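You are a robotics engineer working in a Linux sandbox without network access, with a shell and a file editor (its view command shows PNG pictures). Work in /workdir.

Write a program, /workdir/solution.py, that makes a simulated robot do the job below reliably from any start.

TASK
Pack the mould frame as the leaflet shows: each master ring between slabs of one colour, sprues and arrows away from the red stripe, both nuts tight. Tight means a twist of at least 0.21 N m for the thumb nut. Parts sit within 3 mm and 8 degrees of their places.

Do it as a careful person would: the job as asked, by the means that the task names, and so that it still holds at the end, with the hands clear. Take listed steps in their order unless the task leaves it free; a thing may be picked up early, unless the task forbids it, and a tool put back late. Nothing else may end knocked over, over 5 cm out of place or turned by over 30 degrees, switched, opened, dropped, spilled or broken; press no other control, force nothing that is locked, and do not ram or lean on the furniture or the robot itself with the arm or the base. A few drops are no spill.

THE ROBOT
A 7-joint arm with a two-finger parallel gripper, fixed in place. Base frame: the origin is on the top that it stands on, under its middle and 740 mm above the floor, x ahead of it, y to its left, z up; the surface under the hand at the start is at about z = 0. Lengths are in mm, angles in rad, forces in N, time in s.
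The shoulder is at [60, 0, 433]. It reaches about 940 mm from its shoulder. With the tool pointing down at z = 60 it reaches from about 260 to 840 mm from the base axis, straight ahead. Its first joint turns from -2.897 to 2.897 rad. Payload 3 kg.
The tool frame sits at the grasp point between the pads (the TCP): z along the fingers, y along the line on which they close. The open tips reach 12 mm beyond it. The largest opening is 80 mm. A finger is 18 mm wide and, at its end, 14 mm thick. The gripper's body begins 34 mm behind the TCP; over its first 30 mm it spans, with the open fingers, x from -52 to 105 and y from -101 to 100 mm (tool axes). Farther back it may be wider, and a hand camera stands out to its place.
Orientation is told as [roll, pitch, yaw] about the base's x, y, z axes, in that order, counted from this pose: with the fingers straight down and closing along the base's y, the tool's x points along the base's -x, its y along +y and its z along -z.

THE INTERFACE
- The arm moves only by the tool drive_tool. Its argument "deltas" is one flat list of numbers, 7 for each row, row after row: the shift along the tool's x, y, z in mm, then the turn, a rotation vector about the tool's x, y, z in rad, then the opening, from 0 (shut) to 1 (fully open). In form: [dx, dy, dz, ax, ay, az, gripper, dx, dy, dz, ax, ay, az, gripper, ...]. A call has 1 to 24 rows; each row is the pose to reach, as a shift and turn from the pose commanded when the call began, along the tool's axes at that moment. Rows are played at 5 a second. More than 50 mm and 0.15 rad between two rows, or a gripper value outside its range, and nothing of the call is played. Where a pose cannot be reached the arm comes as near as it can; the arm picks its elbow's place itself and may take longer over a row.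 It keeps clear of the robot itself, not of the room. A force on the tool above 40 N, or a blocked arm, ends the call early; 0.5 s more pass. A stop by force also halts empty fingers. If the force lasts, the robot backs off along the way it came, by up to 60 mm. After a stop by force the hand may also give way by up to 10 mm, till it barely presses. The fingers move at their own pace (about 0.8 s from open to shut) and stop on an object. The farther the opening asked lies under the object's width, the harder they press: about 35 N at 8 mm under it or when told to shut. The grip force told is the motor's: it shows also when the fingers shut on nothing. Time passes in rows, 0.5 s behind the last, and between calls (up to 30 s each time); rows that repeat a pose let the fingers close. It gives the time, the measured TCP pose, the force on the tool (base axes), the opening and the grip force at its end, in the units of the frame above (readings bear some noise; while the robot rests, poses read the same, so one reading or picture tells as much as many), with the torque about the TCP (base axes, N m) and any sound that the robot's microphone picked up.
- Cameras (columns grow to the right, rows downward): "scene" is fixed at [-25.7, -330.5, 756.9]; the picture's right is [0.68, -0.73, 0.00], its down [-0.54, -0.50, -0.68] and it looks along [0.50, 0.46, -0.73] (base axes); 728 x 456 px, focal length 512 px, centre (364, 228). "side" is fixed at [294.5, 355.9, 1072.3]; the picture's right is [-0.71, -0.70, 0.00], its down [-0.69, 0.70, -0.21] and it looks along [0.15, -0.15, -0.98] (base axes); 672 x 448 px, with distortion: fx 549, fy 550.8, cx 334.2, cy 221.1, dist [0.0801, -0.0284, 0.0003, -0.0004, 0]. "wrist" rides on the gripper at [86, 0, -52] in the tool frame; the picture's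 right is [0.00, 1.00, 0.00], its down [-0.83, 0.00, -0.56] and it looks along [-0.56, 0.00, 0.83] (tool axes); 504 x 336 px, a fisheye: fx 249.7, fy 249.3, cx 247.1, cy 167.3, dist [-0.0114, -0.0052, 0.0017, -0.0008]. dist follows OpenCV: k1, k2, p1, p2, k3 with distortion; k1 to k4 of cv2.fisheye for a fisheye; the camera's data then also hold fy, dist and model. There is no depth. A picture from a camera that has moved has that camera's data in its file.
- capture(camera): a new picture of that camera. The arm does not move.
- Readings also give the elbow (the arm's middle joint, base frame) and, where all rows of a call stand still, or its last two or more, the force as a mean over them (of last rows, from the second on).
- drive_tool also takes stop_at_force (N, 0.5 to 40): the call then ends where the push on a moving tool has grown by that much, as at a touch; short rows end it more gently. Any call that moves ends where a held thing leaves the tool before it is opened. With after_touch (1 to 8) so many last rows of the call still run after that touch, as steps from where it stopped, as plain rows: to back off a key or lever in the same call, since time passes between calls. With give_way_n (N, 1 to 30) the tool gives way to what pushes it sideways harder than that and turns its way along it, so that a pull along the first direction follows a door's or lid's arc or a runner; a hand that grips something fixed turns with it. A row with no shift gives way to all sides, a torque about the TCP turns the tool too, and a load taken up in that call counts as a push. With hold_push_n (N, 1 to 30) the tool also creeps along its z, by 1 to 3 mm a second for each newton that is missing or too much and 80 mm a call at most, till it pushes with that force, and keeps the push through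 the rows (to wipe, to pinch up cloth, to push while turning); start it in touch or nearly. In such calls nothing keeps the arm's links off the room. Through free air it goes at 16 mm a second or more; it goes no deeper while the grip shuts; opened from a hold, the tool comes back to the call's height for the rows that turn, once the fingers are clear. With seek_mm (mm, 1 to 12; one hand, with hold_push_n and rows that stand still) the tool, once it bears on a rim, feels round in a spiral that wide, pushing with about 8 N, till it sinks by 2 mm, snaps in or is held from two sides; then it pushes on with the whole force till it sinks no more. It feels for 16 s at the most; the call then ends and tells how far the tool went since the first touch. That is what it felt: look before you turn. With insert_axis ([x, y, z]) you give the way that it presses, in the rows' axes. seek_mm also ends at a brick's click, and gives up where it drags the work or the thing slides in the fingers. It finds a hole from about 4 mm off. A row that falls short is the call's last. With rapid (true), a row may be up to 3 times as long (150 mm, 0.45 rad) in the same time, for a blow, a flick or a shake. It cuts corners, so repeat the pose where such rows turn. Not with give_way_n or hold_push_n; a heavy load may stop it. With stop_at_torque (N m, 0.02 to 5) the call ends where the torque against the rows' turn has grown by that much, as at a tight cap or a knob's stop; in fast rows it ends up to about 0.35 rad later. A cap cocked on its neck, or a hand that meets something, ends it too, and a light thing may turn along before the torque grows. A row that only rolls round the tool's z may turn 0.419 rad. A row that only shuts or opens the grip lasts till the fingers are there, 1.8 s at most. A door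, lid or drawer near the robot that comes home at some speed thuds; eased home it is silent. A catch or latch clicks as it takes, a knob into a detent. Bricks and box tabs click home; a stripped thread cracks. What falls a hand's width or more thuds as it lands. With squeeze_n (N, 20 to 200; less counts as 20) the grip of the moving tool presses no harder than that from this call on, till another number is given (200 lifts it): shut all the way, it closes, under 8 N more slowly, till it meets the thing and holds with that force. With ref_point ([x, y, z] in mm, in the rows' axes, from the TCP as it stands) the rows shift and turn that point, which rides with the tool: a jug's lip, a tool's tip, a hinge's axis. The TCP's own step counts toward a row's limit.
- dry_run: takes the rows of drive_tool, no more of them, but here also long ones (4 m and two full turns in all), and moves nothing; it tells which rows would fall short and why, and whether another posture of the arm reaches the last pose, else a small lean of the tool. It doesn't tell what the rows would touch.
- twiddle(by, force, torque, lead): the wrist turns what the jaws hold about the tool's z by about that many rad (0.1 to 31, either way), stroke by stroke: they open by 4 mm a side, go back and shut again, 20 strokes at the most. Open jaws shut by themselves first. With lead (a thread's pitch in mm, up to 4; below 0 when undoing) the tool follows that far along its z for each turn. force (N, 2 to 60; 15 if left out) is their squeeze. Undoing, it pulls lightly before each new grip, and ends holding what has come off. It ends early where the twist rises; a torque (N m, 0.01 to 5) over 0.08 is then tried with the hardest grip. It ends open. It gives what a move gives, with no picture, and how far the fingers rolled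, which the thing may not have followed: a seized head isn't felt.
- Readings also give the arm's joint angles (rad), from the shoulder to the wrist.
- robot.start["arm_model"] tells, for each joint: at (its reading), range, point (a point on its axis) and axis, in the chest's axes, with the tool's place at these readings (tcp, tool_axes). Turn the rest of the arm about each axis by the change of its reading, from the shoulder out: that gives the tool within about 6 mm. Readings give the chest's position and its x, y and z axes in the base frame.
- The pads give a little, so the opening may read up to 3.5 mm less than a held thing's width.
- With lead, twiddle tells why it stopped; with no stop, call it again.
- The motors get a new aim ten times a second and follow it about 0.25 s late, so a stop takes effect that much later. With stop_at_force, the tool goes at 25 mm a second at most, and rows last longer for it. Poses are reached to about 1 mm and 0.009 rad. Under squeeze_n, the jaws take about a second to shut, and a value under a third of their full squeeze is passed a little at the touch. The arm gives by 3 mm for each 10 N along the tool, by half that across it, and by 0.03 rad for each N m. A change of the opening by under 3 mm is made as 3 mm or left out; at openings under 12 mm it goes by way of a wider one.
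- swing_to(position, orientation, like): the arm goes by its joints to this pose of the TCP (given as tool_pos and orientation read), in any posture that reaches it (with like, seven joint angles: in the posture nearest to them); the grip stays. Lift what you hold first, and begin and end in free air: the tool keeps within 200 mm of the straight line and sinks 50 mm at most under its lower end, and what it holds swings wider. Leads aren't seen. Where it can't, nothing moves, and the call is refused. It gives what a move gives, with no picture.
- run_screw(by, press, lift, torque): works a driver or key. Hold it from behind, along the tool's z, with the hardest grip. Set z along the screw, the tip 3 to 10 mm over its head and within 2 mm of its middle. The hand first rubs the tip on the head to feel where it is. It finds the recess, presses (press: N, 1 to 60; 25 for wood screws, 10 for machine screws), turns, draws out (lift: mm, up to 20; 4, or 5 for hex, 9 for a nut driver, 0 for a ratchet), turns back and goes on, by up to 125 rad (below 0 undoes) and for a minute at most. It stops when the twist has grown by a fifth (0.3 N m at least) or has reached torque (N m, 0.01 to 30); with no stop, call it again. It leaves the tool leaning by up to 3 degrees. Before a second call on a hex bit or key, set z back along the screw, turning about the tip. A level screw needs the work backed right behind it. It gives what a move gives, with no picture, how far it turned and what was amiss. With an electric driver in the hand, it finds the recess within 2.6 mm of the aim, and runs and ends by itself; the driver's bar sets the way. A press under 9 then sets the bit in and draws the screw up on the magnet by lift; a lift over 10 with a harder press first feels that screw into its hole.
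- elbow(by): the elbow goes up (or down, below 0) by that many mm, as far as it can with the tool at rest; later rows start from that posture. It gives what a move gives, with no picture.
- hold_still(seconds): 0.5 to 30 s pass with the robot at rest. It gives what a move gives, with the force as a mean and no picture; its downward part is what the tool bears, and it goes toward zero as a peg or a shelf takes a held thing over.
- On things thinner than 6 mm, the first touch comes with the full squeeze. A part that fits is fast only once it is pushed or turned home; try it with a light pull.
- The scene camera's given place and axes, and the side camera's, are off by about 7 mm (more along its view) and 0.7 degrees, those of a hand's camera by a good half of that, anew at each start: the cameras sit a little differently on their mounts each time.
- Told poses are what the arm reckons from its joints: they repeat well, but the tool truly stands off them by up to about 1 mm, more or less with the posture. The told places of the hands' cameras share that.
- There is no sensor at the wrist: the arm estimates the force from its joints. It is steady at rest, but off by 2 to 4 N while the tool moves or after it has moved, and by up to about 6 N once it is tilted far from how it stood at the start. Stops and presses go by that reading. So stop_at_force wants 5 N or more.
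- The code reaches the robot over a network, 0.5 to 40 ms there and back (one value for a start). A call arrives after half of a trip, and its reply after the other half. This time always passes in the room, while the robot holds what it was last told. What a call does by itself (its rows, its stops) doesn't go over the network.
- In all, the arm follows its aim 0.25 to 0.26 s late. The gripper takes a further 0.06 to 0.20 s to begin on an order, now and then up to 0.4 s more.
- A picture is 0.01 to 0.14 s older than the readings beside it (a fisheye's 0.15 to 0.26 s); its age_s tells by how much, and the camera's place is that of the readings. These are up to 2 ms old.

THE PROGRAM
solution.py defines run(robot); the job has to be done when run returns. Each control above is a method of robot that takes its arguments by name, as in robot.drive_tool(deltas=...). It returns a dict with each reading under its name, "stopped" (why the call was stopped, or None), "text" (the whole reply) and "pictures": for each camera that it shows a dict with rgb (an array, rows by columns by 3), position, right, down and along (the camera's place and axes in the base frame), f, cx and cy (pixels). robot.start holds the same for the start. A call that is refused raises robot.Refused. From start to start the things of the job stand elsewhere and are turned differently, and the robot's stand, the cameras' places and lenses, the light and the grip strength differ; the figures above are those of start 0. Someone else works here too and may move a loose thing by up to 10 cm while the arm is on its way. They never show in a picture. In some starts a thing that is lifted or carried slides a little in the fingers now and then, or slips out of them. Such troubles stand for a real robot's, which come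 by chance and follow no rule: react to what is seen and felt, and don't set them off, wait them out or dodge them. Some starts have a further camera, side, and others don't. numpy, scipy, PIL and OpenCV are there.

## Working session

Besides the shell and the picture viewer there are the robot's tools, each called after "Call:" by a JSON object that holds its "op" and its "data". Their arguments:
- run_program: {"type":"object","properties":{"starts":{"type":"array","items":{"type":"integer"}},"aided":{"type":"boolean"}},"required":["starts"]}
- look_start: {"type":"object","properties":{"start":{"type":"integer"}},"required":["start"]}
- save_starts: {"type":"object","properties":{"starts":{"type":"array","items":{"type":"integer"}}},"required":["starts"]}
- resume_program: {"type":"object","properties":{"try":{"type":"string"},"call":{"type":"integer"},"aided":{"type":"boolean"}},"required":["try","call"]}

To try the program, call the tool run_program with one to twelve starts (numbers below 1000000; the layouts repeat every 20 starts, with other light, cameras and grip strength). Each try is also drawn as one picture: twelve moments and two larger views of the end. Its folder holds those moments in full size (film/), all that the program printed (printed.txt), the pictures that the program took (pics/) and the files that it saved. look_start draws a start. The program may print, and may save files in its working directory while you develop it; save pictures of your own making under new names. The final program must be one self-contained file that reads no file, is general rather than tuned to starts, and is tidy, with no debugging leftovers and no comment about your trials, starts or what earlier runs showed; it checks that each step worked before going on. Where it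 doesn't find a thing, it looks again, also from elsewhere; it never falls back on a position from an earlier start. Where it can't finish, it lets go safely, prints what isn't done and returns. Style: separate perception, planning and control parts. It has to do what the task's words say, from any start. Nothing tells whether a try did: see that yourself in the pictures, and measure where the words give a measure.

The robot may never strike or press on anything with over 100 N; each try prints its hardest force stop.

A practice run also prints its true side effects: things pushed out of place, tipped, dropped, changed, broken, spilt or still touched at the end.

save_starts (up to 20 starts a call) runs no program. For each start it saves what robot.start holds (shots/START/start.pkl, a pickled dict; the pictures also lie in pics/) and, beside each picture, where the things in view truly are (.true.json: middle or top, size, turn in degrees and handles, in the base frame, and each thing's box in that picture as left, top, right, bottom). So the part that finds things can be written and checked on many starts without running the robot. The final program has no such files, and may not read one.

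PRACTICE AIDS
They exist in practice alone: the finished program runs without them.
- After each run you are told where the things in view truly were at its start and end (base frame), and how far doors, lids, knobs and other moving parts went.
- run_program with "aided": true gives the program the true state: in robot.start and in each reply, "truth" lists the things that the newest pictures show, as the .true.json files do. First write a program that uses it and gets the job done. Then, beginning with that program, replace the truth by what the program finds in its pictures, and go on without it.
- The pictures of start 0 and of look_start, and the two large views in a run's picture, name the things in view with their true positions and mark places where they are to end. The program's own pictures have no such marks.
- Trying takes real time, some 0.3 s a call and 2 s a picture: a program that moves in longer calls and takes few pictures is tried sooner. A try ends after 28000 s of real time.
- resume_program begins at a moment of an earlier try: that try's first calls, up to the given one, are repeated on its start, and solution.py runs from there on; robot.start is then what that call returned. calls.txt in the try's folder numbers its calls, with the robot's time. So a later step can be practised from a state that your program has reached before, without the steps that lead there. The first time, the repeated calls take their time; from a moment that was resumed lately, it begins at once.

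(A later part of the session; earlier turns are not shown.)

```bash
cd /workdir && cat src/30_planning.py src/40_control.py
```

```text
# ======================================================================================
# Planning
# ======================================================================================

DOWN = turn(y=np.pi)                          # the tool's axes with the fingers straight down


def lean_of(tool):
    """The rotation vector that tips the fingers from straight down to where they point."""
    return unit(np.cross((0, 0, -1), tool[:3, 2])) * (np.pi - tilt_of(tool))


def heading_of(tool):
    """The tool's yaw without its lean."""
    return yaw_of(turn(*-lean_of(tool)) @ tool)


class Reach:
    """Which tool poses the arm can take, and at which joint angles."""

    def __init__(self, start):
        model, chest = start["arm_model"], np.array(start["chest position"])
        self.points, self.axes = model["point"] + chest, unit(np.array(model["axis"]))
        self.angles = np.array(model["at"])
        self.tool = rigid(Rotation.from_matrix(np.transpose(model["tool_axes"])).as_matrix(), model["tcp"] + chest)
        self.shoulder, elbow, wrist = self.points[[1, 3, 5]]
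        self.stretch = np.linalg.norm(elbow - self.shoulder) + np.linalg.norm(wrist - elbow)
        x, y, z = carry(inverse(self.tool), wrist)
        self.crank, self.hand = np.hypot(x, y), -z
        self.roll_middle, self.roll_half = -np.mean(model["range"][6]), np.ptp(model["range"][6]) / 2

    def radius(self, point):
        return np.linalg.norm(point[:2] - self.shoulder[:2])

    def bearing(self, point):
        return np.arctan2(point[1] - self.shoulder[1], point[0] - self.shoulder[0])

    def roll(self, tool):
        """How far the last joint is from the middle of its range."""
        return wrap(yaw_of(tool) - self.bearing(carry(tool, (0, 0, -self.hand))) - self.roll_middle)

    def slack(self, tool):
        """The room that is left to the nearest limit; below 0 the pose is out of reach."""
        x, y, z = carry(inverse(tool), self.shoulder) + [0, 0, self.hand]
        span = np.hypot(np.hypot(x, y) - self.crank, z)
        off_column = self.radius(carry(tool, (0, 0, -self.hand))) - 225
        return min(self.stretch - 3 - span, span - 222, off_column, 100 * (self.roll_half - 0.12 - abs(self.roll(tool))))

    def tool_at(self, angles):
        frame = np.eye(4)
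        turns = Rotation.from_rotvec(self.axes * (angles - self.angles)[:, None]).as_matrix()
        for axes, point in zip(turns, self.points):
            frame = frame @ rigid(axes, point - axes @ point)
        return frame @ self.tool

    def posture(self, tool, like=None):
        """The joint angles for a tool pose: near the given ones, else with the elbow upright."""
        if like is None:
            like = np.array([self.bearing(tool[:, 3]), 0.7, 0, 2.0, 0, 0.4, -self.roll(tool) - self.roll_middle])
        angles, scale, twists = like.copy(), np.array([1, 1, 1, 300, 300, 300]), [2, 4]
        for _ in range(12):
            back = inverse(self.tool_at(angles))
            slopes = np.array([scale * step_of(back @ self.tool_at(angles + d)) * 1e3 for d in np.eye(7) / 1e3]).T
            gaps = np.r_[scale * step_of(back @ tool), 30 * (like - angles)[twists]]
            change = np.linalg.lstsq(np.vstack([slopes, 30 * np.eye(7)[twists]]), gaps, rcond=None)[0]
            angles += change * 0.4 / max(0.4, np.abs(change).max())
        return angles


def clearance(tool, opening, obstacles):
    """The least distance of the hand from the obstacles' points."""
    points = carry(inverse(tool), obstacles)
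    points = points[np.abs(points[:, :2]).max(axis=1) < 140]
    return min(box_distance(points, *box).min(initial=30) for box in finger_boxes(opening) + HAND_BOXES)


def lowest(tool, boxes):
    corners = [corner for low, high in boxes for corner in itertools.product(*zip(low, high))]
    return carry(tool, corners)[:, 2].min()


class Grasp:
    """The tool's pose in a part's frame, with the width between the pads. `tips` is their height."""

    def __init__(self, x, y, tips, yaw, lean, width, cost=0.0, spare=10.0):
        height = tips + TIP * np.cos(lean) + 9 * abs(np.sin(lean))
        self.tool = pose(x, y, height, yaw) @ DOWN @ turn(y=lean)
        self.width, self.cost = width, cost + 12 * abs(lean)
        self.opening = min(80.0, width + spare)


ACROSS, ALONG, ALL_ROUND = (np.pi / 2, -np.pi / 2), (0, np.pi), np.radians(np.arange(0, 360, 15))
NUT_GRIP = 4.0                                # the height of the finger tips on a nut


def fitting_grasps(model):
    """The grasps with which a part can be put in its place."""
    if model is PIN:
        return [Grasp(0, 0, 18, yaw, lean, 7.5) for yaw in ALL_ROUND for lean in np.radians(np.arange(-24, 25, 6))]
    if model is NUT:
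        return [Grasp(0, 0, NUT_GRIP, yaw, 0, 29.5) for yaw in ALL_ROUND]
    if model is FRAME:
        return [Grasp(0, 0, 2, yaw, 0, 69.8) for yaw in ACROSS]
    if model is PLATE:
        return [Grasp(0, 0, 9, yaw, 0, 60) for yaw in ACROSS]
    if model is RING:
        return [Grasp(0, 0, 1.8, yaw + skew, 0, 22.2, 4 * abs(skew)) for yaw in ACROSS for skew in (-0.6, -0.3, 0, 0.3, 0.6)]
    return [Grasp(0, 0, 4, yaw, 0, 44.9) for yaw in ACROSS] + [Grasp(0, 0, 4, yaw, 0, 60.8, 2) for yaw in ALONG]


def fetching_grasps(model):
    """The grasps with which a part can be shifted to where it is easier to take."""
    if model is PIN:
        return []
    if model is NUT:
        holds = [(0, 0, tips, yaw, 29.5, tips / 2, 10) for yaw in ALL_ROUND for tips in (4, 10)]
    elif model is FRAME:
        bars = [(0, y, 69.8, abs(y) / 3) for y in (-18, -9, 0, 9, 18)]
        bars += [(-29, 0, 11.8, 2), (29, 0, 11.8, 2), (-96, 0, 30, 6), (96, 0, 30, 6)]
        holds = [(x, y, 2, yaw, width, cost, 10) for x, y, width, cost in bars for yaw in ACROSS]
    elif model is PLATE:
        holds = [(0, 0, 9, yaw, 60, 0, 10) for yaw in ACROSS] + [(0, 0, 9, yaw, 13, 2, 10) for yaw in ALONG]
    elif model is RING:
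        holds = [(0, 0, 1.8, yaw + skew, 22.2, abs(skew), 8) for yaw in ACROSS for skew in np.linspace(-0.75, 0.75, 7)]
        holds += [(0, 12.7, 1.2, yaw, 47.6, 3, 8) for yaw in ALONG] + [(0, 29, 1.2, yaw, 8, 5, 10) for yaw in ACROSS]
    else:
        sides = [(0, y, yaw, 44.9) for y in (-24, -12, 0, 12, 24) for yaw in ACROSS]
        sides += [(x, 0, yaw, 60.8) for x in (-17, -9, 0, 9, 17) for yaw in ALONG]
        holds = [(x, y, tips, yaw + skew, width, abs(x + y) / 6 + tips + 25 * abs(skew), 10 + 40 * abs(skew))
                 for x, y, yaw, width in sides for tips, skew in ((2, 0), (7, 0), (2, -0.25), (2, 0.25))]
    leans = np.radians(np.arange(-20, 41, 5))
    return [Grasp(x, y, tips, yaw, lean, *rest) for x, y, tips, yaw, *rest in holds for lean in leans]


def equal_poses(model, place):
    """The poses in which the part looks as it does in this one."""
    return [place @ pose(yaw=yaw) for yaw in np.arange(0, 2 * np.pi - 0.01, model.period or np.pi / 12)]


class Step:
    """A part and its seat on the base plate.

    Counted from the seat, the part is lined up at `hover` and comes to rest at `rest`,
    and the finger tips have to stay over `rim`.
    """

    def __init__(self, model, seat, hover, rim, rest=0.0):
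        self.model, self.seat, self.hover, self.rim, self.rest = model, seat, hover, rim, rest


def packing_steps():
    first, second, top = BASE_TOP, BASE_TOP + LAYER, BASE_TOP + 2 * LAYER
    over_studs, thread = STUD_TOP + 3, 6 * PITCH
    return ([Step(PIN, pose(x, y, 5, -0.7 * np.sign(x)), 12, 9) for x, y in BUSHES]
            + [Step(FRAME, pose(z=first), over_studs - first, 0)]
            + [Step(bed, pose(x, 0, first), 15, LAYER) for bed, x in zip(BEDS, WINDOWS)]
            + [Step(RING, pose(x, CAVITY_Y, second - 4.5), 8, 4.5) for x in WINDOWS]
            + [Step(FRAME, pose(z=second), over_studs - second, 4.5)]
            + [Step(cover, pose(x, 0, second), 15, LAYER) for cover, x in zip(COVERS, WINDOWS)]
            + [Step(PLATE, pose(z=top), over_studs - top, 0)]
            + [Step(NUT, pose(x, y, top + PLATE_THICK), over_studs - top - PLATE_THICK, 0, thread) for x, y in STUDS])


class Planner:
    def __init__(self, reach):
        self.reach = reach

    def cost(self, tool, opening, obstacles):
        """How awkward a tool pose is; infinite where it is out of reach or would collide."""
        slack = min(self.reach.slack(tool), self.reach.slack(raised(tool, 40)))
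        if slack < 0 or lowest(tool, HAND_BOXES) < 6 or lowest(tool, finger_boxes(opening)) < 0.5:
            return np.inf
        room = clearance(tool, opening, obstacles)
        return np.inf if room < 0.2 else 30 / (slack + 5) + 12 / (room + 1)

    def ranked(self, grasps, part, obstacles):
        """The grasps that are possible, with their costs, the best first."""
        options = [(g.cost + self.cost(part.pose @ g.tool, g.opening, obstacles), g) for g in grasps]
        return sorted((option for option in options if option[0] < np.inf), key=lambda option: option[0])

    def grasp_to_fit(self, part, seat, obstacles):
        """The cost of the best grasp to bring a part to its seat, that grasp, and the part's pose there."""
        best = (np.inf, None, None)
        if tilt_of(part.pose) > 0.01:
            return best
        for taking, grasp in self.ranked(fitting_grasps(part.model), part, obstacles)[:10]:
            for place in equal_poses(part.model, seat):
                tool = place @ grasp.tool
                off_front = abs(wrap(yaw_of(tool) - yaw_of(seat) - np.pi / 2))
                rolled = abs(self.reach.roll(tool) - self.reach.roll(part.pose @ grasp.tool))
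                cost = taking + off_front + rolled / 3
                if cost < best[0]:
                    cost += self.cost(raised(tool, 10), grasp.width + 6, obstacles) / 2
                    best = min(best, (cost, grasp, place), key=lambda option: option[0])
        return best

    def grasp_to_fetch(self, part, seat, obstacles, area):
        """A grasp, and a free pose within the bench's area from which the part can be fitted; or None."""
        low = obstacles[obstacles[:, 2] < 60]
        grasps = [grasp for _, grasp in self.ranked(fetching_grasps(part.model), part, obstacles)[:12]]
        changes = itertools.product(grid(270, 18).reshape(-1, 3), (0, -0.8, 0.8, -1.6, 1.6))
        for shift, yaw in sorted(changes, key=lambda c: np.linalg.norm(c[0]) + 80 * abs(c[1])) if grasps else ():
            there = Thing(part.model, pose(*(part.pose[:3, 3] + shift)[:2], 0, yaw_of(part.pose) + yaw))
            within = cv2.pointPolygonTest(area, tuple(there.pose[:2, 3].tolist()), True) > 0
            if not (within and 290 < self.reach.radius(there.pose[:, 3]) < 740 and there.gap(low).min() > 12):
                continue
            fit = [grasp for grasp in grasps if self.cost(there.pose @ grasp.tool, grasp.opening, obstacles) < 4]
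            if fit and self.ranked(fitting_grasps(part.model), there, obstacles):
                grasp = self.grasp_to_fit(there, seat, obstacles)[1]
                if grasp and self.cost(there.pose @ grasp.tool, grasp.opening, obstacles) < 3:
                    return fit[0], there.pose
        return None

    def viewpoint(self, target, height, obstacles, yaw, avoid=()):
        """A tool pose, near this yaw but not near those to avoid, from which the hand camera sees a point well."""
        options = []
        slants = (0.45, 0.3, 0.6, 0.1, 0.75, -0.1)
        for turned, slant, aside, lift in itertools.product(ALL_ROUND - np.pi, slants, (0, -0.5, 0.5), (0, 50, 110, 180)):
            eye = height + lift + 52 - target[2]
            tool = pose(*target[:2], height + lift, yaw + turned) @ pose(86 - eye * np.tan(slant), eye * aside) @ DOWN
            repeated = sum(abs(wrap(yaw + turned - yaw_of(other))) < 1.3 for other in avoid)
            options.append((abs(turned) + 3 * abs(slant - 0.45) + 4 * abs(aside) + lift / 40 + 8 * repeated, tool))
        for _, tool in sorted(options, key=lambda option: option[0]):
            if self.reach.slack(tool) > 15 and clearance(tool, 80, obstacles) > 12:
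                return tool
        return None

    def between(self, a, b, share):
        """A pose on the way from a to b that keeps the last joint within its range."""
        spin = wrap(heading_of(b) - heading_of(a))
        wanted = self.reach.roll(b) - self.reach.roll(a) + self.reach.bearing(b[:, 3]) - self.reach.bearing(a[:, 3])
        spin += 2 * np.pi * np.round((wanted - spin) / (2 * np.pi)) * (abs(spin) > 0.2)
        axes = turn(*(1 - share) * lean_of(a) + share * lean_of(b)) @ pose(yaw=heading_of(a) + share * spin) @ DOWN
        return rigid(axes[:3, :3], a[:3, 3] + share * (b[:3, 3] - a[:3, 3]))

    def swing(self, tool, angles, goal, obstacles):
        """Poses over the tool and over the goal between which the arm can go by its joints, and its last angles."""
        for height in range(100, 420, 40):
            ends = [at_height(end, max(end[2, 3], height)) for end in (tool, goal)]
            first, last = self.reach.posture(ends[0], angles), self.reach.posture(ends[1])
            way = [self.reach.tool_at(first + share * (last - first)) for share in np.linspace(0, 1, 25)[1:-1]]
            if all(lowest(p, finger_boxes(80) + HAND_BOXES) > 62 and clearance(p, 80, obstacles) > 12 for p in way):
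                return ends[0], ends[1], last
        return None

    def safe_height(self, tool, load, obstacles):
        """The least height at which the tool, and a load in the tool's frame, pass over this place."""
        height = 75.0
        if load:
            carried = Thing(load.model, tool @ load.pose)
            standing = obstacles[len(STAND):]
            under = standing[carried.gap(standing) < 22, 2].max(initial=16 if load.model.radius < 60 else 42)
            height = under + 12 + tool[2, 3] - carried.points[:, 2].min()
        while height < 330 and clearance(at_height(tool, height), 80, obstacles) < 8:
            height += 10
        return height

    def route(self, a, b, load, obstacles):
        """Waypoints from a to b that stay low but clear, and keep off the arm's column."""
        count = int(max(apart(a, b) / 30, abs(self.reach.roll(b) - self.reach.roll(a)) / 0.26)) + 1
        way = [self.between(a, b, k / count) for k in range(count + 1)]
        least = min(280.0, self.reach.radius(a[:, 3]), self.reach.radius(b[:, 3]))
        for tool in way:
            tool[:2, 3] += unit(tool[:2, 3] - self.reach.shoulder[:2]) * max(0, least - self.reach.radius(tool[:, 3]))
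        heights = [a[2, 3]] + [self.safe_height(tool, load, obstacles) for tool in way[1:-1]] + [b[2, 3]]
        return [at_height(tool, max(heights[max(k - 1, 0):k + 2])) for k, tool in enumerate(way)] + [b]


# ======================================================================================
# Control
# ======================================================================================

TIGHT = 0.21                                  # N m


class Failure(Exception):
    """A step did not work."""


class Impasse(Exception):
    """The job cannot go on."""


class Arm:
    """Moves the tool by absolute poses, and keeps track of the pose that is commanded."""

    def __init__(self, robot, planner):
        self.robot, self.planner, self.mount = robot, planner, Mount()
        self.read(robot.start)
        self.aim, self.opening = self.pose, self.width

    def read(self, reply):
        axes = Rotation.from_euler("xyz", reply["orientation"]).as_matrix() @ DOWN[:3, :3]
        self.pose, self.width = rigid(axes, reply["tool_pos"]), reply["grip_width"]
        self.force, self.torque = np.array(reply["wrist_force"]), np.array(reply["ft_torque"])
        self.angles = np.array(reply["joint angles"])

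    def view_of(self, picture):
        view = View(picture, self.mount, self.width)
        self.mount.note(self.pose, view.told)
        return view

    def look(self):
        return self.view_of(self.robot.capture(camera="wrist")["pictures"]["wrist"])

    def play(self, poses, **options):
        """Drives through the poses, one for each row."""
        first = 0
        while first < len(poses):
            batch = poses[first:first + 24]
            steps = [step_of(inverse(self.aim) @ p) for p in batch]
            count = max(1, len(list(itertools.takewhile(lambda step: np.linalg.norm(step[3:]) < 2.7, steps))))
            rows = [np.r_[step, np.clip(self.opening / 80, 0, 1)] for step in steps[:count]]
            try:
                reply = self.robot.drive_tool(deltas=np.ravel(rows).tolist(), **options)
            except self.robot.Refused as refusal:
                raise Failure(f"a move was refused: {refusal}") from refusal
            self.read(reply)
            if reply["stopped"] or "out of reach" in reply["text"]:
                self.aim = self.pose
                raise Failure(reply["stopped"] or "a pose is out of reach")
            self.aim, first = batch[count - 1], first + count
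            if self.opening == 0 and self.width < 2:
                raise Failure("the fingers are empty")

    def move(self, *waypoints, stride=40.0, settle=0, **options):
        """Goes through the waypoints by at most `stride` a row, then rests for `settle` rows."""
        poses, at = [], self.aim
        for goal in waypoints:
            swing = 8 * np.linalg.norm(step_of(inverse(at) @ self.planner.between(at, goal, 1 / 8))[3:])
            count = int(np.ceil(max(np.linalg.norm(goal[:3, 3] - at[:3, 3]) / stride, swing / 0.135) - 1e-6))
            poses += [self.planner.between(at, goal, (k + 1) / count) for k in range(count)]
            at = goal
        self.play(poses + [at] * settle, **options)

    def swing(self, goal, posture):
        """Goes by the joints to a pose. Tells whether the arm found a way."""
        orientation = Rotation.from_matrix(goal[:3, :3] @ DOWN[:3, :3].T).as_euler("xyz")
        try:
            reply = self.robot.swing_to(position=goal[:3, 3].tolist(), orientation=orientation.tolist(), like=posture.tolist())
        except self.robot.Refused:
            log('swing refused', goal, posture)  # DBG
            return False
        self.read(reply)
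        self.aim = self.pose if reply["stopped"] else goal
        if reply["stopped"]:
            raise Failure(reply["stopped"])
        return True

    def grip(self, opening):
        self.opening = opening
        self.play([self.aim] * 3)

    def come_down_to(self, goal, size):
        """Comes to rest at the goal from just above it, again if a load of this size is not true to it."""
        for allowed in (0.3, 0.35, 0.4, 0.5, np.inf):
            self.move(raised(goal, 4), goal, settle=2)
            error = step_of(inverse(goal) @ self.pose)
            if np.hypot(*error[:2]) + 0.5 * size * abs(error[5]) < allowed:
                break
            if size * abs(error[5]) > 0.25:
                self.play([raised(goal, 4) @ turn(z=0.03 + allowed / 50)])

    def lag(self):
        """How far something holds the tool up over its commanded height."""
        return self.pose[2, 3] - self.aim[2, 3]

    def sink(self, goal):
        """Lowers the load to the goal, feeling round under a light push wherever it catches.

        Gives the height that is left.
        """
        for height in np.arange(0, self.aim[2, 3] - goal[2, 3] - 0.5, 2.0)[::-1]:
            level = raised(goal, height)
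            self.play([level] * 2)
            for radius in (1.0, 1.6, 2.4):
                if self.lag() > 1:
                    log('caught', height, self.lag(), inverse(level) @ self.pose, self.force, self.torque)  # DBG
                    circle = [pose(radius * np.cos(a), radius * np.sin(a)) @ level for a in np.arange(10) * np.pi / 4]
                    self.play(circle + [level] * 3)
            if self.lag() > 2:
                break
        return self.pose[2, 3] - goal[2, 3]

    def roll(self, angle):
        count = int(np.ceil(abs(angle) / 0.38))
        self.play([self.aim @ turn(z=angle * (k + 1) / count) for k in range(count)])

    def spin_down(self, stroke, heights):
        """Runs a held nut down in long strokes, going to the next height after each. Ends open, half rolled back."""
        for height in heights:
            if self.opening:
                self.roll(-stroke / 2)
                self.opening = 0.0
                self.play([self.aim])
            self.roll(stroke)
            log('stroke', self.lag(), self.force, self.torque, self.width, self.angles)  # DBG
            self.opening = 38.0
            self.play([self.aim])
            self.play([at_height(self.aim, height)])
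            self.roll(-stroke / 2)

    def twist(self):
        """Turns a nut on by a stroke. Gives the torque that it bears at the end, less that of the free hand."""
        def torques(count):
            readings = []
            for _ in range(count):
                self.play([self.aim @ turn(z=np.radians(3))] * 2)
                readings.append(self.torque[2])
            log('twist', np.array(readings), self.width)  # DBG
            return readings

        self.roll(np.radians(-140))
        free = torques(5)
        self.grip(0.0)
        self.roll(np.radians(125))
        loaded = torques(10)
        self.grip(38.0)
        self.roll(np.radians(-30))
        return np.mean(sorted(loaded)[-3:]) - np.mean(free)
```

```bash
cd /workdir && for s in 12 13 14 15 16 17 18 19 21 25 28 31; do echo "== $s"; grep -E 'FAIL|!!|Error|DONE|refus|SLID|torque' runs/023_start$s/log.txt | cut -c1-190; done
```

```text
== 12
44 87s !! drive_tool stopped in row 6: the held thing left the tool; the commanded pose is now the measured one
44 87s FAIL stopped in row 6: the held thing left the tool; the commanded pose is now the measured one
136 193s FAIL no guide pin is to be found
201 270s FAIL no guide pin is to be found
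266 349s FAIL no guide pin is to be found
331 429s FAIL no guide pin is to be found
396 506s FAIL no guide pin is to be found
461 584s FAIL no guide pin is to be found
526 659s FAIL no guide pin is to be found
== 13
304 407s FAIL the window frame is gone from its place
379 506s !! drive_tool stopped in row 7: the force on the tool changed by as much as was asked; the commanded pose now lies on the row's line, as far along as the tool got
379 506s FAIL stopped in row 7: the force on the tool changed by as much as was asked; the commanded pose now lies on the row's line, as far along as the tool got
646 851s torque 0.36
666 873s torque 0.41
759 1004s torque 0.41
779 1025s torque 0.36
784 1030s DONE
== 14
90 146s FAIL the window frame is gone from its place
314 433s !! drive_tool stopped in row 1: the held thing left the tool; the commanded pose is now the measured one
314 433s FAIL stopped in row 1: the held thing left the tool; the commanded pose is now the measured one
496 654s inhand [-0.13 -0.34 0.17|0 1 16] 0.08 [-0.12 -0.03 -6.27|0 -2 0] 0.81 SLID
570 742s !! drive_tool stopped in row 15: the held thing left the tool; the commanded pose is now the measured one
570 742s FAIL stopped in row 15: the held thing left the tool; the commanded pose is now the measured one
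671 889s torque 0.33
691 911s torque 0.43
807 1085s torque 0.11
827 1107s torque 0.22
847 1129s torque 0.08
867 1151s torque 0.18
887 1172s torque 0.12
907 1194s torque 0.13
927 1216s torque 0.05
947 1238s torque 0.07
967 1260s torque 0.09
987 1282s torque 0.10
1007 1304s torque 0.27
1012 1310s FAIL the thumb nut does not sit in its place
1080 1394s FAIL no thumb nut is to be found
1145 1480s FAIL no thumb nut is to be found
1210 1564s FAIL no thumb nut is to be found
1275 1651s FAIL no thumb nut is to be found
1340 1735s FAIL no thumb nut is to be found
1405 1820s FAIL no thumb nut is to be found
== 15
257 354s FAIL the master ring is gone from its place
650 864s torque 0.32
670 886s torque 0.28
769 1029s torque 0.27
789 1051s torque 0.32
794 1056s DONE
== 16
569 760s torque 0.27
589 782s torque 0.31
601 797s FAIL the thumb nut is gone from its place
619 824s !! drive_tool stopped in row 8: the held thing left the tool; the commanded pose is now the measured one
619 824s FAIL stopped in row 8: the held thing left the tool; the commanded pose is now the measured one
712 952s torque 0.25
732 974s torque 0.33
737 979s DONE
== 17
134 194s FAIL the pink bed is gone from its place
647 852s torque 0.21
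667 874s torque 0.29
687 896s torque 0.29
780 1027s torque 0.33
800 1048s torque 0.23
805 1054s DONE
== 18
93 148s !! drive_tool stopped in row 1: the held thing left the tool; the commanded pose is now the measured one
93 148s FAIL stopped in row 1: the held thing left the tool; the commanded pose is now the measured one
95 148s FAIL the fingers are empty
113 169s !! drive_tool stopped in row 4: the held thing left the tool; the commanded pose is now the measured one
113 169s FAIL stopped in row 4: the held thing left the tool; the commanded pose is now the measured one
233 312s inhand [0.45 -0.99 -0.58|-2 0 -9] 0.20 [0.02 0.49 -7.07|-19 -0 5] 0.83 SLID
369 497s !! drive_tool stopped in row 10: the held thing left the tool; the commanded pose is now the measured one
369 497s FAIL stopped in row 10: the held thing left the tool; the commanded pose is now the measured one
561 738s inhand [0.13 0.05 -0.16|0 -1 -2] 0.21 [-0.18 -0.08 -4.18|-0 -4 -3] 0.87 SLID
704 931s torque 0.43
724 952s torque 0.36
757 1003s inhand [-0.72 0.81 -0.54|-1 -1 0] 0.18 [0.07 0.04 -2.72|1 1 -0] 0.55 SLID
831 1106s torque 0.36
851 1128s torque 0.39
856 1133s DONE
== 19
98 146s !! drive_tool stopped in row 2: the held thing left the tool; the commanded pose is now the measured one
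98 146s FAIL stopped in row 2: the held thing left the tool; the commanded pose is now the measured one
100 146s FAIL the fingers are empty
303 394s !! drive_tool stopped in row 11: the held thing left the tool; the commanded pose is now the measured one
303 394s FAIL stopped in row 11: the held thing left the tool; the commanded pose is now the measured one
543 691s inhand [-1.09 0.00 0.68|0 0 -16] 0.17 [-0.01 -0.01 -2.55|-1 -10 -7] 0.84 SLID
688 882s torque 0.17
708 903s torque 0.29
716 912s !! drive_tool stopped in row 5: the force on the tool passed its limit at 40 N (the readings are from after the stop); the commanded pose is now the measured one
716 912s FAIL stopped in row 5: the force on the tool passed its limit at 40 N (the readings are from after the stop); the commanded pose is now the measured one
734 936s !! drive_tool stopped in row 14: the held thing left the tool; the commanded pose is now the measured one
734 936s FAIL stopped in row 14: the held thing left the tool; the commanded pose is now the measured one
830 1074s torque 0.21
850 1095s torque 0.24
855 1100s DONE
== 21
92 141s FAIL the window frame is gone from its place
656 864s torque 0.24
676 885s torque 0.34
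769 1017s torque 0.26
789 1038s torque 0.32
794 1043s DONE
== 25
89 145s FAIL the window frame is gone from its place
640 832s torque 0.31
660 855s torque 0.59
752 984s torque 0.29
772 1005s torque 0.47
777 1010s DONE
== 28
72 131s inhand [0.32 0.03 0.35|-0 0 -0] 0.60 [0.06 0.05 -0.98|0 -1 0] 0.93 SLID
308 452s !! drive_tool stopped in row 6: the force on the tool changed by as much as was asked; the commanded pose now lies on the row's line, as far along as the tool got
308 452s FAIL stopped in row 6: the force on the tool changed by as much as was asked; the commanded pose now lies on the row's line, as far along as the tool got
345 499s !! drive_tool stopped in row 2: the held thing left the tool; the commanded pose is now the measured one
345 499s FAIL stopped in row 2: the held thing left the tool; the commanded pose is now the measured one
458 644s inhand [-0.33 0.15 -0.09|-0 0 -4] 0.22 [-0.06 -0.14 -4.33|6 1 -16] 0.90 SLID
459 646s !! drive_tool stopped in row 4: the held thing left the tool; the commanded pose is now the measured one
459 646s FAIL stopped in row 4: the held thing left the tool; the commanded pose is now the measured one
461 646s FAIL the fingers are empty
647 892s torque 0.41
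655 902s !! drive_tool stopped in row 6: the force on the tool passed its limit at 40 N (the readings are from after the stop); the commanded pose is now the measured one
655 902s FAIL stopped in row 6: the force on the tool passed its limit at 40 N (the readings are from after the stop); the commanded pose is now the measured one
673 927s !! drive_tool stopped in row 23: the held thing left the tool; the commanded pose is now the measured one
673 927s FAIL stopped in row 23: the held thing left the tool; the commanded pose is now the measured one
693 960s inhand [0.60 0.24 0.33|-0 -0 -0] 0.13 [0.02 -0.15 -4.44|-1 0 -0] 0.60 SLID
769 1066s torque 0.37
789 1088s torque 0.29
794 1094s DONE
== 31
590 759s torque 0.32
610 780s torque 0.49
701 904s torque 0.46
721 925s torque 0.54
726 930s DONE
```

```bash
cd /workdir && awk '$1>=680 && $1<=740' runs/023_start19/log.txt | cut -c1-220; sed -n '705,720p' runs/023_start19/calls.txt | cut -c1-200; ls runs/023_start19 | head -20
```

```text
686 880s twist (-0.30 0.13 0.26 0.21 0.17 0.03 0.18 0.05 -0.06 -0.07) 29.00
688 882s torque 0.17
694 888s twist (0.01 -0.01 0.01 0.04 0.00) 38.00
706 901s twist (-0.03 0.21 0.31 0.38 0.15 0.20 0.14 -0.01 0.05 -0.17) 29.00
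708 903s torque 0.29
714 909s twist (-0.01 -0.06 -0.03 0.00 0.01) 38.00
716 912s !! drive_tool stopped in row 5: the force on the tool passed its limit at 40 N (the readings are from after the stop); the commanded pose is now the measured one
716 912s FAIL stopped in row 5: the force on the tool passed its limit at 40 N (the readings are from after the stop); the commanded pose is now the measured one
717 912s recover 29.00 [564.8 222.4 60.6|yaw 126.0 tilt 179.8] #103
723 919s placed [0.13 0.55 0.14|-1 3 0] 0.79 0.93 #104
723 919s == step 15 thumb nut real 1264
726 923s confirm thumb nut [('thumb nut', '[-0.39 -0.13 0.00|0 0 0]', '0.65', '0.99')] #105
726 923s grasp 1.38 [0.0 0.0 16.0|yaw -45.0 tilt 180.0]
729 928s confirm thumb nut [-0.15 0.69 0.00|0 0 0] 0.77 0.90 #106
732 932s shut 29.00 [0.16 0.37 0.26|2 -0 0] 0.54 #107
734 936s !! drive_tool stopped in row 14: the held thing left the tool; the commanded pose is now the measured one
734 936s FAIL stopped in row 14: the held thing left the tool; the commanded pose is now the measured one
735 936s recover 0.00 [420.8 -62.7 44.2|yaw 26.2 tilt 179.9] #108
705 899.8 s drive_tool
706 900.7 s drive_tool
707 902.0 s drive_tool
708 903.0 s drive_tool
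709 904.9 s drive_tool
710 905.8 s drive_tool
711 906.7 s drive_tool
712 907.6 s drive_tool
713 908.5 s drive_tool
714 909.4 s drive_tool
715 910.9 s drive_tool
716 912.4 s drive_tool
717 912.4 s capture
718 914.1 s drive_tool
719 915.0 s drive_tool
720 915.9 s drive_tool
calls.txt
dbg.pkl
film
film.png
log.txt
pics
printed.txt
replies.txt
solution.py
```

```bash
cd /workdir && cat dev/debug.py dev/build.py dev/show.py | head -220
```

```text
# ---- development harness ----
import pickle as _pk, io as _io, base64 as _b64, zlib as _zl, time as _tm, traceback as _tb
_LOG = []; _PICS = []; _N = [0]; _T = [0.0]
_MODELS = {m.name: m for m in list(globals().values()) + list(SLABS) if isinstance(m, Model)}
def _fmt(a):
    if isinstance(a, np.ndarray) and a.shape == (4, 4):
        s = step_of(a)
        if np.linalg.norm(s[3:]) < 0.3: return '[%.2f %.2f %.2f|%.0f %.0f %.0f]' % (*s[:3], *s[3:] * 1e3)
        return '[%.1f %.1f %.1f|yaw %.1f tilt %.1f]' % (*s[:3], np.degrees(yaw_of(a)), np.degrees(tilt_of(a)))
    if isinstance(a, np.ndarray): return '(' + ' '.join('%.2f' % x for x in a.ravel()) + ')'
    if isinstance(a, (float, np.floating)): return '%.2f' % a
    return str(a)
def _pack(t): return ([_pack(x) for x in t.model.things] if isinstance(t.model, Stack) else t.model.name, t.pose.copy(), t.support)
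def _unpack(p):
    if isinstance(p[0], str): return Thing(_MODELS[p[0]], p[1], p[2])
    st = Stack(_unpack(p[0][0])); st.things = [_unpack(x) for x in p[0]]; return Thing(st, p[1], p[2])
def log(*a, pic=None):
    line = '%d %.0fs ' % (_N[0], _T[0]) + ' '.join(_fmt(x) for x in a)
    if pic:
        v, ts = pic; line += ' #%d' % len(_PICS)
        _PICS.append(dict(line=line, lens={k: x for k, x in v.lens.items() if k != 'rgb'}, opening=v.opening, mount=(v.mount.on_tool, v.mount.bias, v.mount.correction), things=[_pack(t) for t in ts]))
    _LOG.append(line)
class _Spy:
    def __init__(s, r): s.r = r; s.start = r.start; s.Refused = r.Refused; s.calls = []; s.n = 0
    def __getattr__(s, name):
        def f(**kw):
            d = getattr(s.r, name)(**kw); _N[0] += 1; _T[0] = d.get('time', _T[0])
            if name == 'capture':
                for p in d['pictures'].values(): p['n'] = s.n; p['cam'] = kw['camera']
                s.n += kw['camera'] == 'wrist'
            else:
                known = ('time', 'tool_pos', 'orientation', 'wrist_force', 'ft_torque', 'grip_', 'joint', 'elbow', 'chest')
                extra = ' / '.join(l for l in d['text'].split('\n') if not l.startswith(known))
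                opts = {k: v for k, v in kw.items() if k != 'deltas'}
                s.calls.append('%d %s %s rows %d t %s p %s o %s F %s M %s g %s %s q %s | %s' % (_N[0], name, opts, len(kw.get('deltas', ())) // 7, d.get('time'), d.get('tool_pos'), d.get('orientation'), d.get('wrist_force'), d.get('ft_torque'), d.get('grip_width'), d.get('grip_force'), d.get('joint angles'), extra))
                extra = ' / '.join(l for l in extra.split(' / ') if not l.startswith(('mean force', 'stops so far')))
                if d['stopped'] or extra.strip(): log('!!', name, extra[:400])
            return d
        return f
def _state(job):
    m = job.arm.mount
    return dict(call=_N[0], pairs=m.pairs[:40], corr=m.correction, on=m.on_tool, bias=m.bias, mould=_pack(job.mould), bench=[_pack(t) for t in job.loose], aim=job.arm.aim, opening=job.arm.opening, places=job.places, leaflet=job.leaflet.astype(np.float32))
def _restore(job, s):
    m = job.arm.mount; m.pairs, m.correction, m.on_tool, m.bias = s['pairs'], s['corr'], s['on'], s['bias']
    job.mould = _unpack(s['mould']); job.stack = job.mould.model; job.places = s['places']; job.leaflet = s.get('leaflet', job.leaflet); job.loose = [_unpack(t) for t in s['bench'] if t[0] != 'leaflet']
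    job.arm.aim, job.arm.opening = s["aim"], s["opening"]; _N[0] = s['call']
def run(robot):
    spy = _Spy(robot); job = Job(spy); states = {}; t0 = _tm.time()
    try:
        if _RESUME: _restore(job, _pk.loads(_zl.decompress(_b64.b64decode(_RESUME))))
        else: job.prepare()
        _before(job)
        for k, step in enumerate(packing_steps()):
            if _FIRST <= k <= _LAST:
                states[k] = _state(job); log('== step', k, step.model.name, 'real %d' % (_tm.time() - t0)); job.fit(step)
        states[_LAST + 1] = _state(job)
        _extra(job); log('DONE')
    except Exception: log(_tb.format_exc()[-900:])
    log('real', _tm.time() - t0, 'cpu', _tm.process_time())
    open('log.txt', 'w').write('\n'.join(_LOG) + '\n'); open('replies.txt', 'w').write('\n'.join(spy.calls) + '\n')
    _pk.dump(dict(pics=_PICS, states=states), open('dbg.pkl', 'wb'))
def _extra(job): pass
def _before(job): pass
"""build.py [final] | [first last [rundir]] [extra.py]"""
import sys,glob,pickle,zlib,base64
src=''.join(open(f).read() for f in sorted(glob.glob('/workdir/src/*.py')))
a=sys.argv[1:];extra=''
if a and a[-1].endswith('.py'): extra=open(a.pop()).read()
if a==['final']:
    src=''.join(l for l in src.splitlines(True) if '# DBG' not in l).rstrip()+'\n'
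else:
    first,last=(int(a[0]),int(a[1])) if a else (0,99);res=None
    if len(a)>2:
        n,_,k=a[2].partition('_');d=glob.glob(f'/workdir/runs/{int(n):03d}_start{k or "*"}')[0];st=pickle.load(open(d+'/dbg.pkl','rb'))['states'][first]
        res=base64.b64encode(zlib.compress(pickle.dumps(st))).decode();print('resume',d.split('/')[-1],'call',st['call'])
    src+=open('/workdir/dev/debug.py').read()+f'_FIRST,_LAST,_RESUME={first},{last},{res!r}\n'+extra
compile(src,'solution.py','exec');open('/workdir/solution.py','w').write(src)
"""show.py run [z<width>] [raw] k k ... -> tmp/a.png"""
from util import *
s=loaddbg();g=pics(s,sys.argv[1]);ims=[];w=None;raw=False
for a in sys.argv[2:]:
    if a=='raw': raw=not raw;continue
    if a[0]=='z': w=int(a[1:]);continue
    if a[0]=='r': g=pics(s,a[1:]);continue
    v,T,l=g(int(a))
    if w:
        u=v.project(s.carry(T[0].pose,(T[0].model.low+T[0].model.high)/2));im=overlay(s,v,[] if raw else T,400/w,(*u,w,w*.8))
    else: im=overlay(s,v,[] if raw else T,1.25)
    im=np.ascontiguousarray(im);cv2.putText(im,a+' '+l.split()[2],(4,14),0,.5,(255,255,255),1);ims.append(im)
sheet(ims,min(len(ims),4 if w else 3),'/workdir/tmp/a.png')
```

```bash
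cd /workdir && awk '$1>=672 && $1<=718' runs/023_start19/replies.txt | sed 's/drive_tool {} //; s/ q \[.*\] |/ |/' | cut -c1-175
```

```text
672 rows 2 t 865.6 p [565.4, 221.0, 60.0] o [0.0, -0.002, -2.801] F [-1.6, -0.5, -0.4] M [0.05, -0.03, 0.07] g 37.6 0.0 | 
673 rows 2 t 866.5 p [565.4, 220.9, 59.9] o [0.0, -0.002, -2.848] F [-0.3, -0.2, -0.6] M [0.01, 0.08, 0.09] g 37.6 0.2 | 
674 rows 2 t 867.4 p [565.5, 220.9, 59.8] o [0.0, -0.002, -2.906] F [-1.6, 0.3, 0.1] M [0.06, -0.07, 0.07] g 37.6 0.0 | 
675 rows 3 t 868.9 p [565.6, 220.2, 59.8] o [0.0, -0.002, -2.906] F [-0.5, -1.6, 0.7] M [-0.05, -0.01, 0.06] g 29.0 30.0 | mean force: [-0.91, -0.88, 0.59]
676 rows 6 t 870.6 p [566.4, 221.0, 60.2] o [0.0, -0.002, 1.187] F [3.1, 0.3, 0.1] M [0.0, 0.01, -0.13] g 29.0 30.1 | 
677 rows 2 t 871.5 p [566.2, 220.5, 60.3] o [-0.002, -0.003, 1.143] F [3.1, -1.3, 0.4] M [0.04, 0.41, -0.3] g 28.7 29.9 | 
678 rows 2 t 872.5 p [566.4, 221.0, 60.3] o [-0.003, -0.005, 1.099] F [3.0, -2.1, 0.2] M [0.15, 0.06, 0.13] g 28.7 30.2 | 
679 rows 2 t 873.4 p [566.5, 221.1, 60.3] o [0.002, -0.004, 1.051] F [1.9, -1.6, 0.2] M [0.06, -0.14, 0.26] g 28.7 30.2 | 
680 rows 2 t 874.3 p [566.3, 220.9, 60.3] o [0.0, -0.005, 0.997] F [2.0, -0.6, 1.5] M [-0.02, 0.09, 0.21] g 29.0 30.7 | 
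681 rows 2 t 875.2 p [566.1, 220.6, 60.3] o [-0.002, 0.0, 0.943] F [2.7, -1.9, 0.9] M [-0.25, 0.03, 0.17] g 29.0 30.0 | 
682 rows 2 t 876.1 p [566.3, 220.8, 60.3] o [-0.004, -0.003, 0.888] F [2.3, -0.3, 1.7] M [-0.15, -0.16, 0.03] g 29.4 29.7 | 
683 rows 2 t 877.0 p [566.1, 220.5, 60.3] o [0.0, 0.0, 0.831] F [1.2, -0.9, 2.3] M [-0.08, 0.09, 0.18] g 29.4 30.3 | 
684 rows 2 t 877.9 p [566.0, 220.6, 60.3] o [-0.002, -0.002, 0.779] F [3.5, -1.7, 0.4] M [-0.15, 0.04, 0.05] g 29.4 30.1 | 
685 rows 2 t 878.8 p [566.1, 220.7, 60.4] o [-0.003, -0.002, 0.729] F [3.8, -2.1, 0.1] M [-0.02, 0.07, -0.06] g 29.0 29.7 | 
686 rows 2 t 879.7 p [565.6, 220.3, 60.5] o [-0.002, 0.003, 0.674] F [-0.5, -2.4, 0.5] M [-0.07, 0.0, -0.07] g 29.0 30.1 | 
687 rows 3 t 881.0 p [565.7, 221.3, 60.3] o [-0.002, 0.003, 0.674] F [-1.9, -0.2, -0.2] M [-0.02, -0.13, -0.04] g 38.0 0.0 | mean force: [-1.61, -0.62, -0.07]
688 rows 2 t 882.0 p [565.4, 221.3, 60.2] o [0.0, 0.002, 1.201] F [-1.5, 0.2, 0.9] M [0.0, -0.1, -0.03] g 38.0 0.1 | 
689 rows 7 t 883.9 p [565.3, 220.6, 60.6] o [0.001, 0.003, -2.637] F [-0.9, 0.7, 0.7] M [-0.09, 0.08, -0.07] g 38.0 0.0 | 
690 rows 2 t 884.8 p [565.3, 221.3, 60.4] o [0.0, 0.004, -2.695] F [-0.7, 0.4, -0.3] M [-0.06, 0.05, 0.01] g 38.0 0.0 | 
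691 rows 2 t 885.7 p [565.2, 221.5, 60.5] o [0.0, 0.003, -2.742] F [-0.7, -1.1, 0.5] M [0.09, -0.01, -0.01] g 38.0 0.1 | 
692 rows 2 t 886.6 p [565.3, 221.5, 60.4] o [0.0, 0.004, -2.799] F [-1.2, -1.0, 1.3] M [0.08, -0.05, 0.01] g 38.0 0.1 | 
693 rows 2 t 887.5 p [565.3, 221.4, 60.3] o [0.0, 0.004, -2.847] F [0.2, 0.4, 1.7] M [-0.01, 0.08, 0.04] g 38.0 0.1 | 
694 rows 2 t 888.4 p [565.3, 221.3, 60.2] o [0.0, 0.004, -2.904] F [-0.1, 2.0, 0.4] M [-0.28, 0.08, 0.0] g 38.0 0.1 | 
695 rows 3 t 889.9 p [565.5, 220.4, 60.0] o [0.002, 0.004, -2.904] F [0.6, -1.3, 0.5] M [-0.07, 0.18, -0.06] g 29.4 30.1 | mean force: [0.35, -0.06, 0.34]
696 rows 6 t 891.6 p [566.4, 220.8, 60.6] o [-0.003, 0.002, 1.192] F [2.7, 1.6, 0.8] M [-0.19, 0.14, 0.01] g 29.0 29.6 | 
697 rows 2 t 892.5 p [566.1, 220.3, 60.6] o [-0.004, -0.002, 1.138] F [1.5, -0.2, 1.7] M [-0.14, 0.2, -0.03] g 28.7 30.0 | 
698 rows 2 t 893.4 p [566.3, 220.7, 60.6] o [-0.004, -0.002, 1.094] F [1.7, 1.1, 0.5] M [-0.13, 0.09, 0.21] g 28.7 30.0 | 
699 rows 2 t 894.4 p [566.2, 220.5, 60.6] o [-0.002, 0.002, 1.047] F [2.0, -2.4, -0.4] M [-0.06, -0.15, 0.31] g 28.7 29.8 | 
700 rows 2 t 895.3 p [566.4, 220.8, 60.6] o [-0.004, 0.0, 0.993] F [1.7, 0.6, 0.9] M [-0.11, -0.08, 0.38] g 29.0 29.4 | 
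701 rows 2 t 896.2 p [566.2, 220.6, 60.6] o [-0.005, -0.002, 0.934] F [1.8, -3.3, 1.4] M [0.11, 0.07, 0.15] g 29.0 30.1 | 
702 rows 2 t 897.1 p [566.4, 220.7, 60.7] o [0.0, 0.002, 0.885] F [2.5, 0.1, 1.2] M [-0.22, -0.15, 0.2] g 29.4 29.9 | 
703 rows 2 t 898.0 p [566.2, 220.6, 60.7] o [-0.002, 0.0, 0.829] F [2.9, -2.2, -0.2] M [-0.05, -0.02, 0.14] g 29.4 29.9 | 
704 rows 2 t 898.9 p [566.0, 220.4, 60.7] o [-0.002, 0.0, 0.777] F [1.7, -2.3, 0.6] M [-0.08, -0.22, -0.01] g 29.4 29.9 | 
705 rows 2 t 899.8 p [566.0, 220.5, 60.7] o [-0.004, -0.002, 0.722] F [2.7, -3.6, -0.1] M [0.18, -0.04, 0.05] g 29.0 29.6 | 
706 rows 2 t 900.7 p [565.6, 220.5, 60.7] o [-0.006, -0.002, 0.669] F [2.6, -2.0, 0.1] M [0.08, -0.06, -0.17] g 29.0 29.8 | 
707 rows 3 t 902.0 p [565.7, 221.4, 60.9] o [0.0, 0.005, 0.676] F [-0.5, -0.8, 0.3] M [0.12, -0.07, -0.06] g 38.0 0.0 | mean force: [-0.21, -1.09, 0.21]
708 rows 2 t 903.0 p [565.5, 221.7, 60.6] o [0.002, 0.002, 1.204] F [-1.6, 1.3, 0.5] M [-0.1, -0.11, 0.01] g 38.0 0.0 | 
709 rows 7 t 904.9 p [565.4, 221.3, 59.9] o [0.005, 0.002, -2.635] F [-1.5, 0.1, -0.1] M [0.03, 0.04, -0.03] g 38.0 0.0 | 
710 rows 2 t 905.8 p [565.5, 221.2, 59.9] o [0.005, 0.002, -2.697] F [-1.8, -0.6, 0.0] M [0.06, -0.02, -0.01] g 38.0 0.1 | 
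711 rows 2 t 906.7 p [565.3, 221.1, 60.4] o [0.003, 0.002, -2.744] F [-0.9, 0.0, 0.7] M [0.06, 0.04, -0.06] g 38.0 0.1 | 
712 rows 2 t 907.6 p [565.3, 221.1, 60.2] o [0.004, 0.002, -2.798] F [0.0, 0.2, 0.9] M [0.0, 0.12, -0.03] g 38.0 0.0 | 
713 rows 2 t 908.5 p [565.3, 221.0, 60.1] o [0.005, 0.002, -2.854] F [-0.3, 0.2, 0.3] M [0.01, 0.06, 0.0] g 38.0 0.0 | 
714 rows 2 t 909.4 p [565.2, 221.0, 60.0] o [0.004, 0.002, -2.904] F [-0.1, -0.7, 1.0] M [0.09, 0.05, 0.01] g 38.0 0.0 | 
715 rows 3 t 910.9 p [565.8, 220.3, 60.2] o [0.007, 0.002, -2.904] F [0.6, -2.1, 0.6] M [-0.15, -0.04, -0.08] g 29.4 30.2 | mean force: [-0.17, -2.23, 1.19]
716 rows 6 t 912.4 p [564.8, 222.4, 60.6] o [0.0, -0.003, 2.199] F [0.4, -0.7, -0.3] M [-0.05, 0.16, -0.12] g 29.0 29.9 | stops so far: 1, the hardest at 40 N / stopped in row
718 rows 3 t 914.1 p [564.8, 222.4, 60.5] o [0.0, -0.004, 2.208] F [-0.2, -0.6, -0.5] M [0.01, 0.15, 0.0] g 37.0 0.1 | mean force: [-0.13, -0.56, -0.36] / stops so far: 1, the
```

```bash
cd /workdir && awk '$1>=560 && $1<=830' runs/023_start14/log.txt | grep -v survey | cut -c1-170
```

```text
562 729s confirm thumb nut [('thumb nut', '[0.53 -1.23 0.00|0 0 0]', '0.60', '0.99')] #94
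562 729s grasp 2.16 [0.0 0.0 16.0|yaw -45.0 tilt 180.0]
565 734s confirm thumb nut [-0.37 0.56 0.00|0 0 0] 0.75 0.91 #95
568 738s shut 28.80 [0.14 -0.29 0.39|-0 -1 -3] 0.57 #96
570 742s !! drive_tool stopped in row 15: the held thing left the tool; the commanded pose is now the measured one
570 742s FAIL stopped in row 15: the held thing left the tool; the commanded pose is now the measured one
571 742s recover 0.00 [540.3 -40.1 64.1|yaw 30.1 tilt 179.7] #97
587 768s confirm thumb nut [('thumb nut', '[-0.25 -0.38 0.00|0 0 0]', '0.72', '1.00')] #101
587 768s grasp 3.23 [0.0 0.0 16.0|yaw -0.0 tilt 180.0]
590 773s confirm thumb nut [-0.41 -0.14 0.00|0 0 0] 0.62 0.91 #102
593 777s shut 29.40 [0.24 -0.71 -0.12|1 -0 2] 0.55 #103
597 786s inhand [0.27 1.03 0.17|-0 2 0] 0.61 [-0.03 1.04 0.30|-0 0 0] 0.62 
597 786s align [-0.05 1.08 -1.12|0 5 3] mould [0.31 -0.42 -0.86|3 -1 -0] 0.57 #104
603 793s sunk 0.67 (0.90 -1.40 3.00)
604 794s preload 2.57 (3.30 -1.60 5.40)
606 797s stroke 1.97 (1.50 -0.30 3.60) (-0.07 0.14 0.08) 29.20 (0.64 0.79 -0.26 2.02 0.50 0.39 1.49)
613 809s stroke -0.54 (2.90 -3.30 0.20) (0.14 0.17 -0.01) 29.00 (0.64 0.79 -0.26 2.02 0.49 0.39 1.50)
620 820s stroke -0.20 (-1.00 -2.10 1.60) (0.08 -0.12 0.17) 29.00 (0.63 0.79 -0.26 2.02 0.49 0.39 1.50)
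627 831s stroke -0.16 (1.50 -4.40 0.00) (-0.10 0.10 0.22) 29.00 (0.63 0.79 -0.26 2.02 0.48 0.39 1.51)
634 842s stroke -0.62 (1.50 -1.70 -0.70) (0.20 0.17 -0.10) 29.00 (0.63 0.79 -0.25 2.02 0.49 0.39 1.50)
641 852s stroke -0.48 (3.50 -3.10 -0.50) (-0.11 0.13 0.05) 28.80 (0.62 0.80 -0.25 2.02 0.48 0.39 1.50)
648 864s stroke -0.43 (2.30 -3.40 0.10) (0.13 -0.01 0.09) 28.50 (0.62 0.80 -0.25 2.01 0.48 0.38 1.50)
657 874s twist (-0.05 -0.10 -0.13 0.16 -0.05) 38.40
669 886s twist (0.13 0.06 0.23 0.19 0.05 -0.01 0.23 0.35 0.21 0.32) 29.20
671 889s torque 0.33
677 896s twist (0.08 0.08 -0.07 0.01 0.04) 38.20
689 908s twist (0.22 0.27 0.18 0.05 -0.09 -0.10 0.30 0.53 0.39 0.46) 29.00
691 911s torque 0.43
696 915s placed [0.58 0.74 -0.12|-1 0 -0] 0.73 0.91 #105
696 915s == step 15 thumb nut real 1347
714 937s stock thumb nut [534.33 -27.67 0.00|0 0 0] 0.62 0.98
717 941s confirm thumb nut [('thumb nut', '[0.85 0.84 0.00|0 0 0]', '0.44', '0.89')] #112
717 941s grasp 2.38 [0.0 0.0 16.0|yaw -75.0 tilt 180.0]
720 945s confirm thumb nut [0.19 -2.98 0.00|0 0 0] 0.32 0.91 #113
723 949s shut 29.70 [0.10 0.03 0.21|-1 -3 1] 0.20 #114
727 959s inhand [0.03 0.24 -0.06|-0 -0 -0] 0.18 [0.36 0.06 -9.92|0 -0 -0] 0.23 
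727 959s align [-0.10 0.24 -0.57|-2 -1 -4] mould [-0.58 -0.04 -0.43|-2 4 2] 0.58 #115
730 963s caught 4.00 1.68 [-0.08 -0.01 -1.68|-3 -1 -3] (-0.80 -1.30 5.60) (0.04 0.23 0.00)
731 966s caught 4.00 1.58 [0.92 0.17 -1.58|-3 0 -3] (-1.00 -1.10 5.30) (-0.07 0.11 0.04)
732 969s caught 4.00 1.58 [1.17 -0.16 -1.57|-3 0 -3] (1.20 -1.30 2.50) (0.08 -0.01 0.03)
734 973s caught 2.00 3.48 [0.82 -0.63 -3.48|-3 2 -2] (0.70 -0.90 8.60) (0.16 0.21 0.01)
736 978s caught 0.00 2.38 [0.98 -0.24 -2.37|-3 1 -4] (3.80 -0.10 5.80) (-0.05 0.18 0.07)
737 981s caught 0.00 1.88 [1.69 0.16 -1.87|-4 2 -4] (4.20 -1.00 5.80) (-0.10 0.02 -0.01)
738 984s caught 0.00 1.78 [1.74 0.29 -1.77|-4 2 -4] (3.50 -0.90 4.50) (0.07 0.02 0.02)
739 987s sunk 1.48 (4.20 0.60 3.80)
740 988s preload 3.38 (4.50 1.00 7.50)
742 992s stroke 2.98 (-0.60 4.30 7.70) (-0.01 -0.07 -0.18) 15.90 (0.14 0.55 0.01 2.58 0.08 0.00 1.77)
749 1004s stroke 0.06 (-0.20 -1.50 -1.20) (0.17 0.11 -0.04) 7.10 (0.15 0.56 0.01 2.58 0.19 0.00 1.68)
756 1014s stroke -0.10 (-2.00 -3.60 1.30) (-0.01 0.33 0.18) 7.10 (0.15 0.56 -0.00 2.58 0.12 -0.00 1.74)
763 1025s stroke -0.36 (-2.50 -2.70 0.70) (-0.16 0.20 0.05) 7.40 (0.15 0.56 0.01 2.58 0.17 -0.00 1.71)
770 1036s stroke -0.02 (-5.00 -5.40 2.40) (0.02 0.25 0.02) 7.10 (0.15 0.57 0.00 2.58 0.17 0.00 1.70)
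777 1048s stroke -0.38 (-5.50 -5.40 1.30) (0.19 0.36 0.10) 7.40 (0.15 0.57 -0.00 2.58 0.13 -0.01 1.73)
784 1059s stroke -0.13 (-6.20 -5.50 2.60) (0.24 0.22 0.22) 7.40 (0.14 0.57 0.00 2.58 0.12 -0.01 1.74)
793 1070s twist (-0.01 -0.04 0.01 0.03 0.10) 38.40
805 1083s twist (0.06 -0.19 -0.23 -0.07 0.01 0.10 0.07 0.11 0.08 0.17) 7.40
807 1085s torque 0.11
813 1092s twist (-0.10 0.04 -0.01 0.04 -0.15) 38.40
825 1104s twist (-0.04 0.21 0.00 0.05 -0.06 0.03 0.04 0.07 0.25 0.10) 7.40
827 1107s torque 0.22
```

```bash
cd /workdir && python3 dev/build.py && python3 dev/show.py 23_14 z90 raw 102 103 104 105 112 113 114 115
```

```text
(no output)
```

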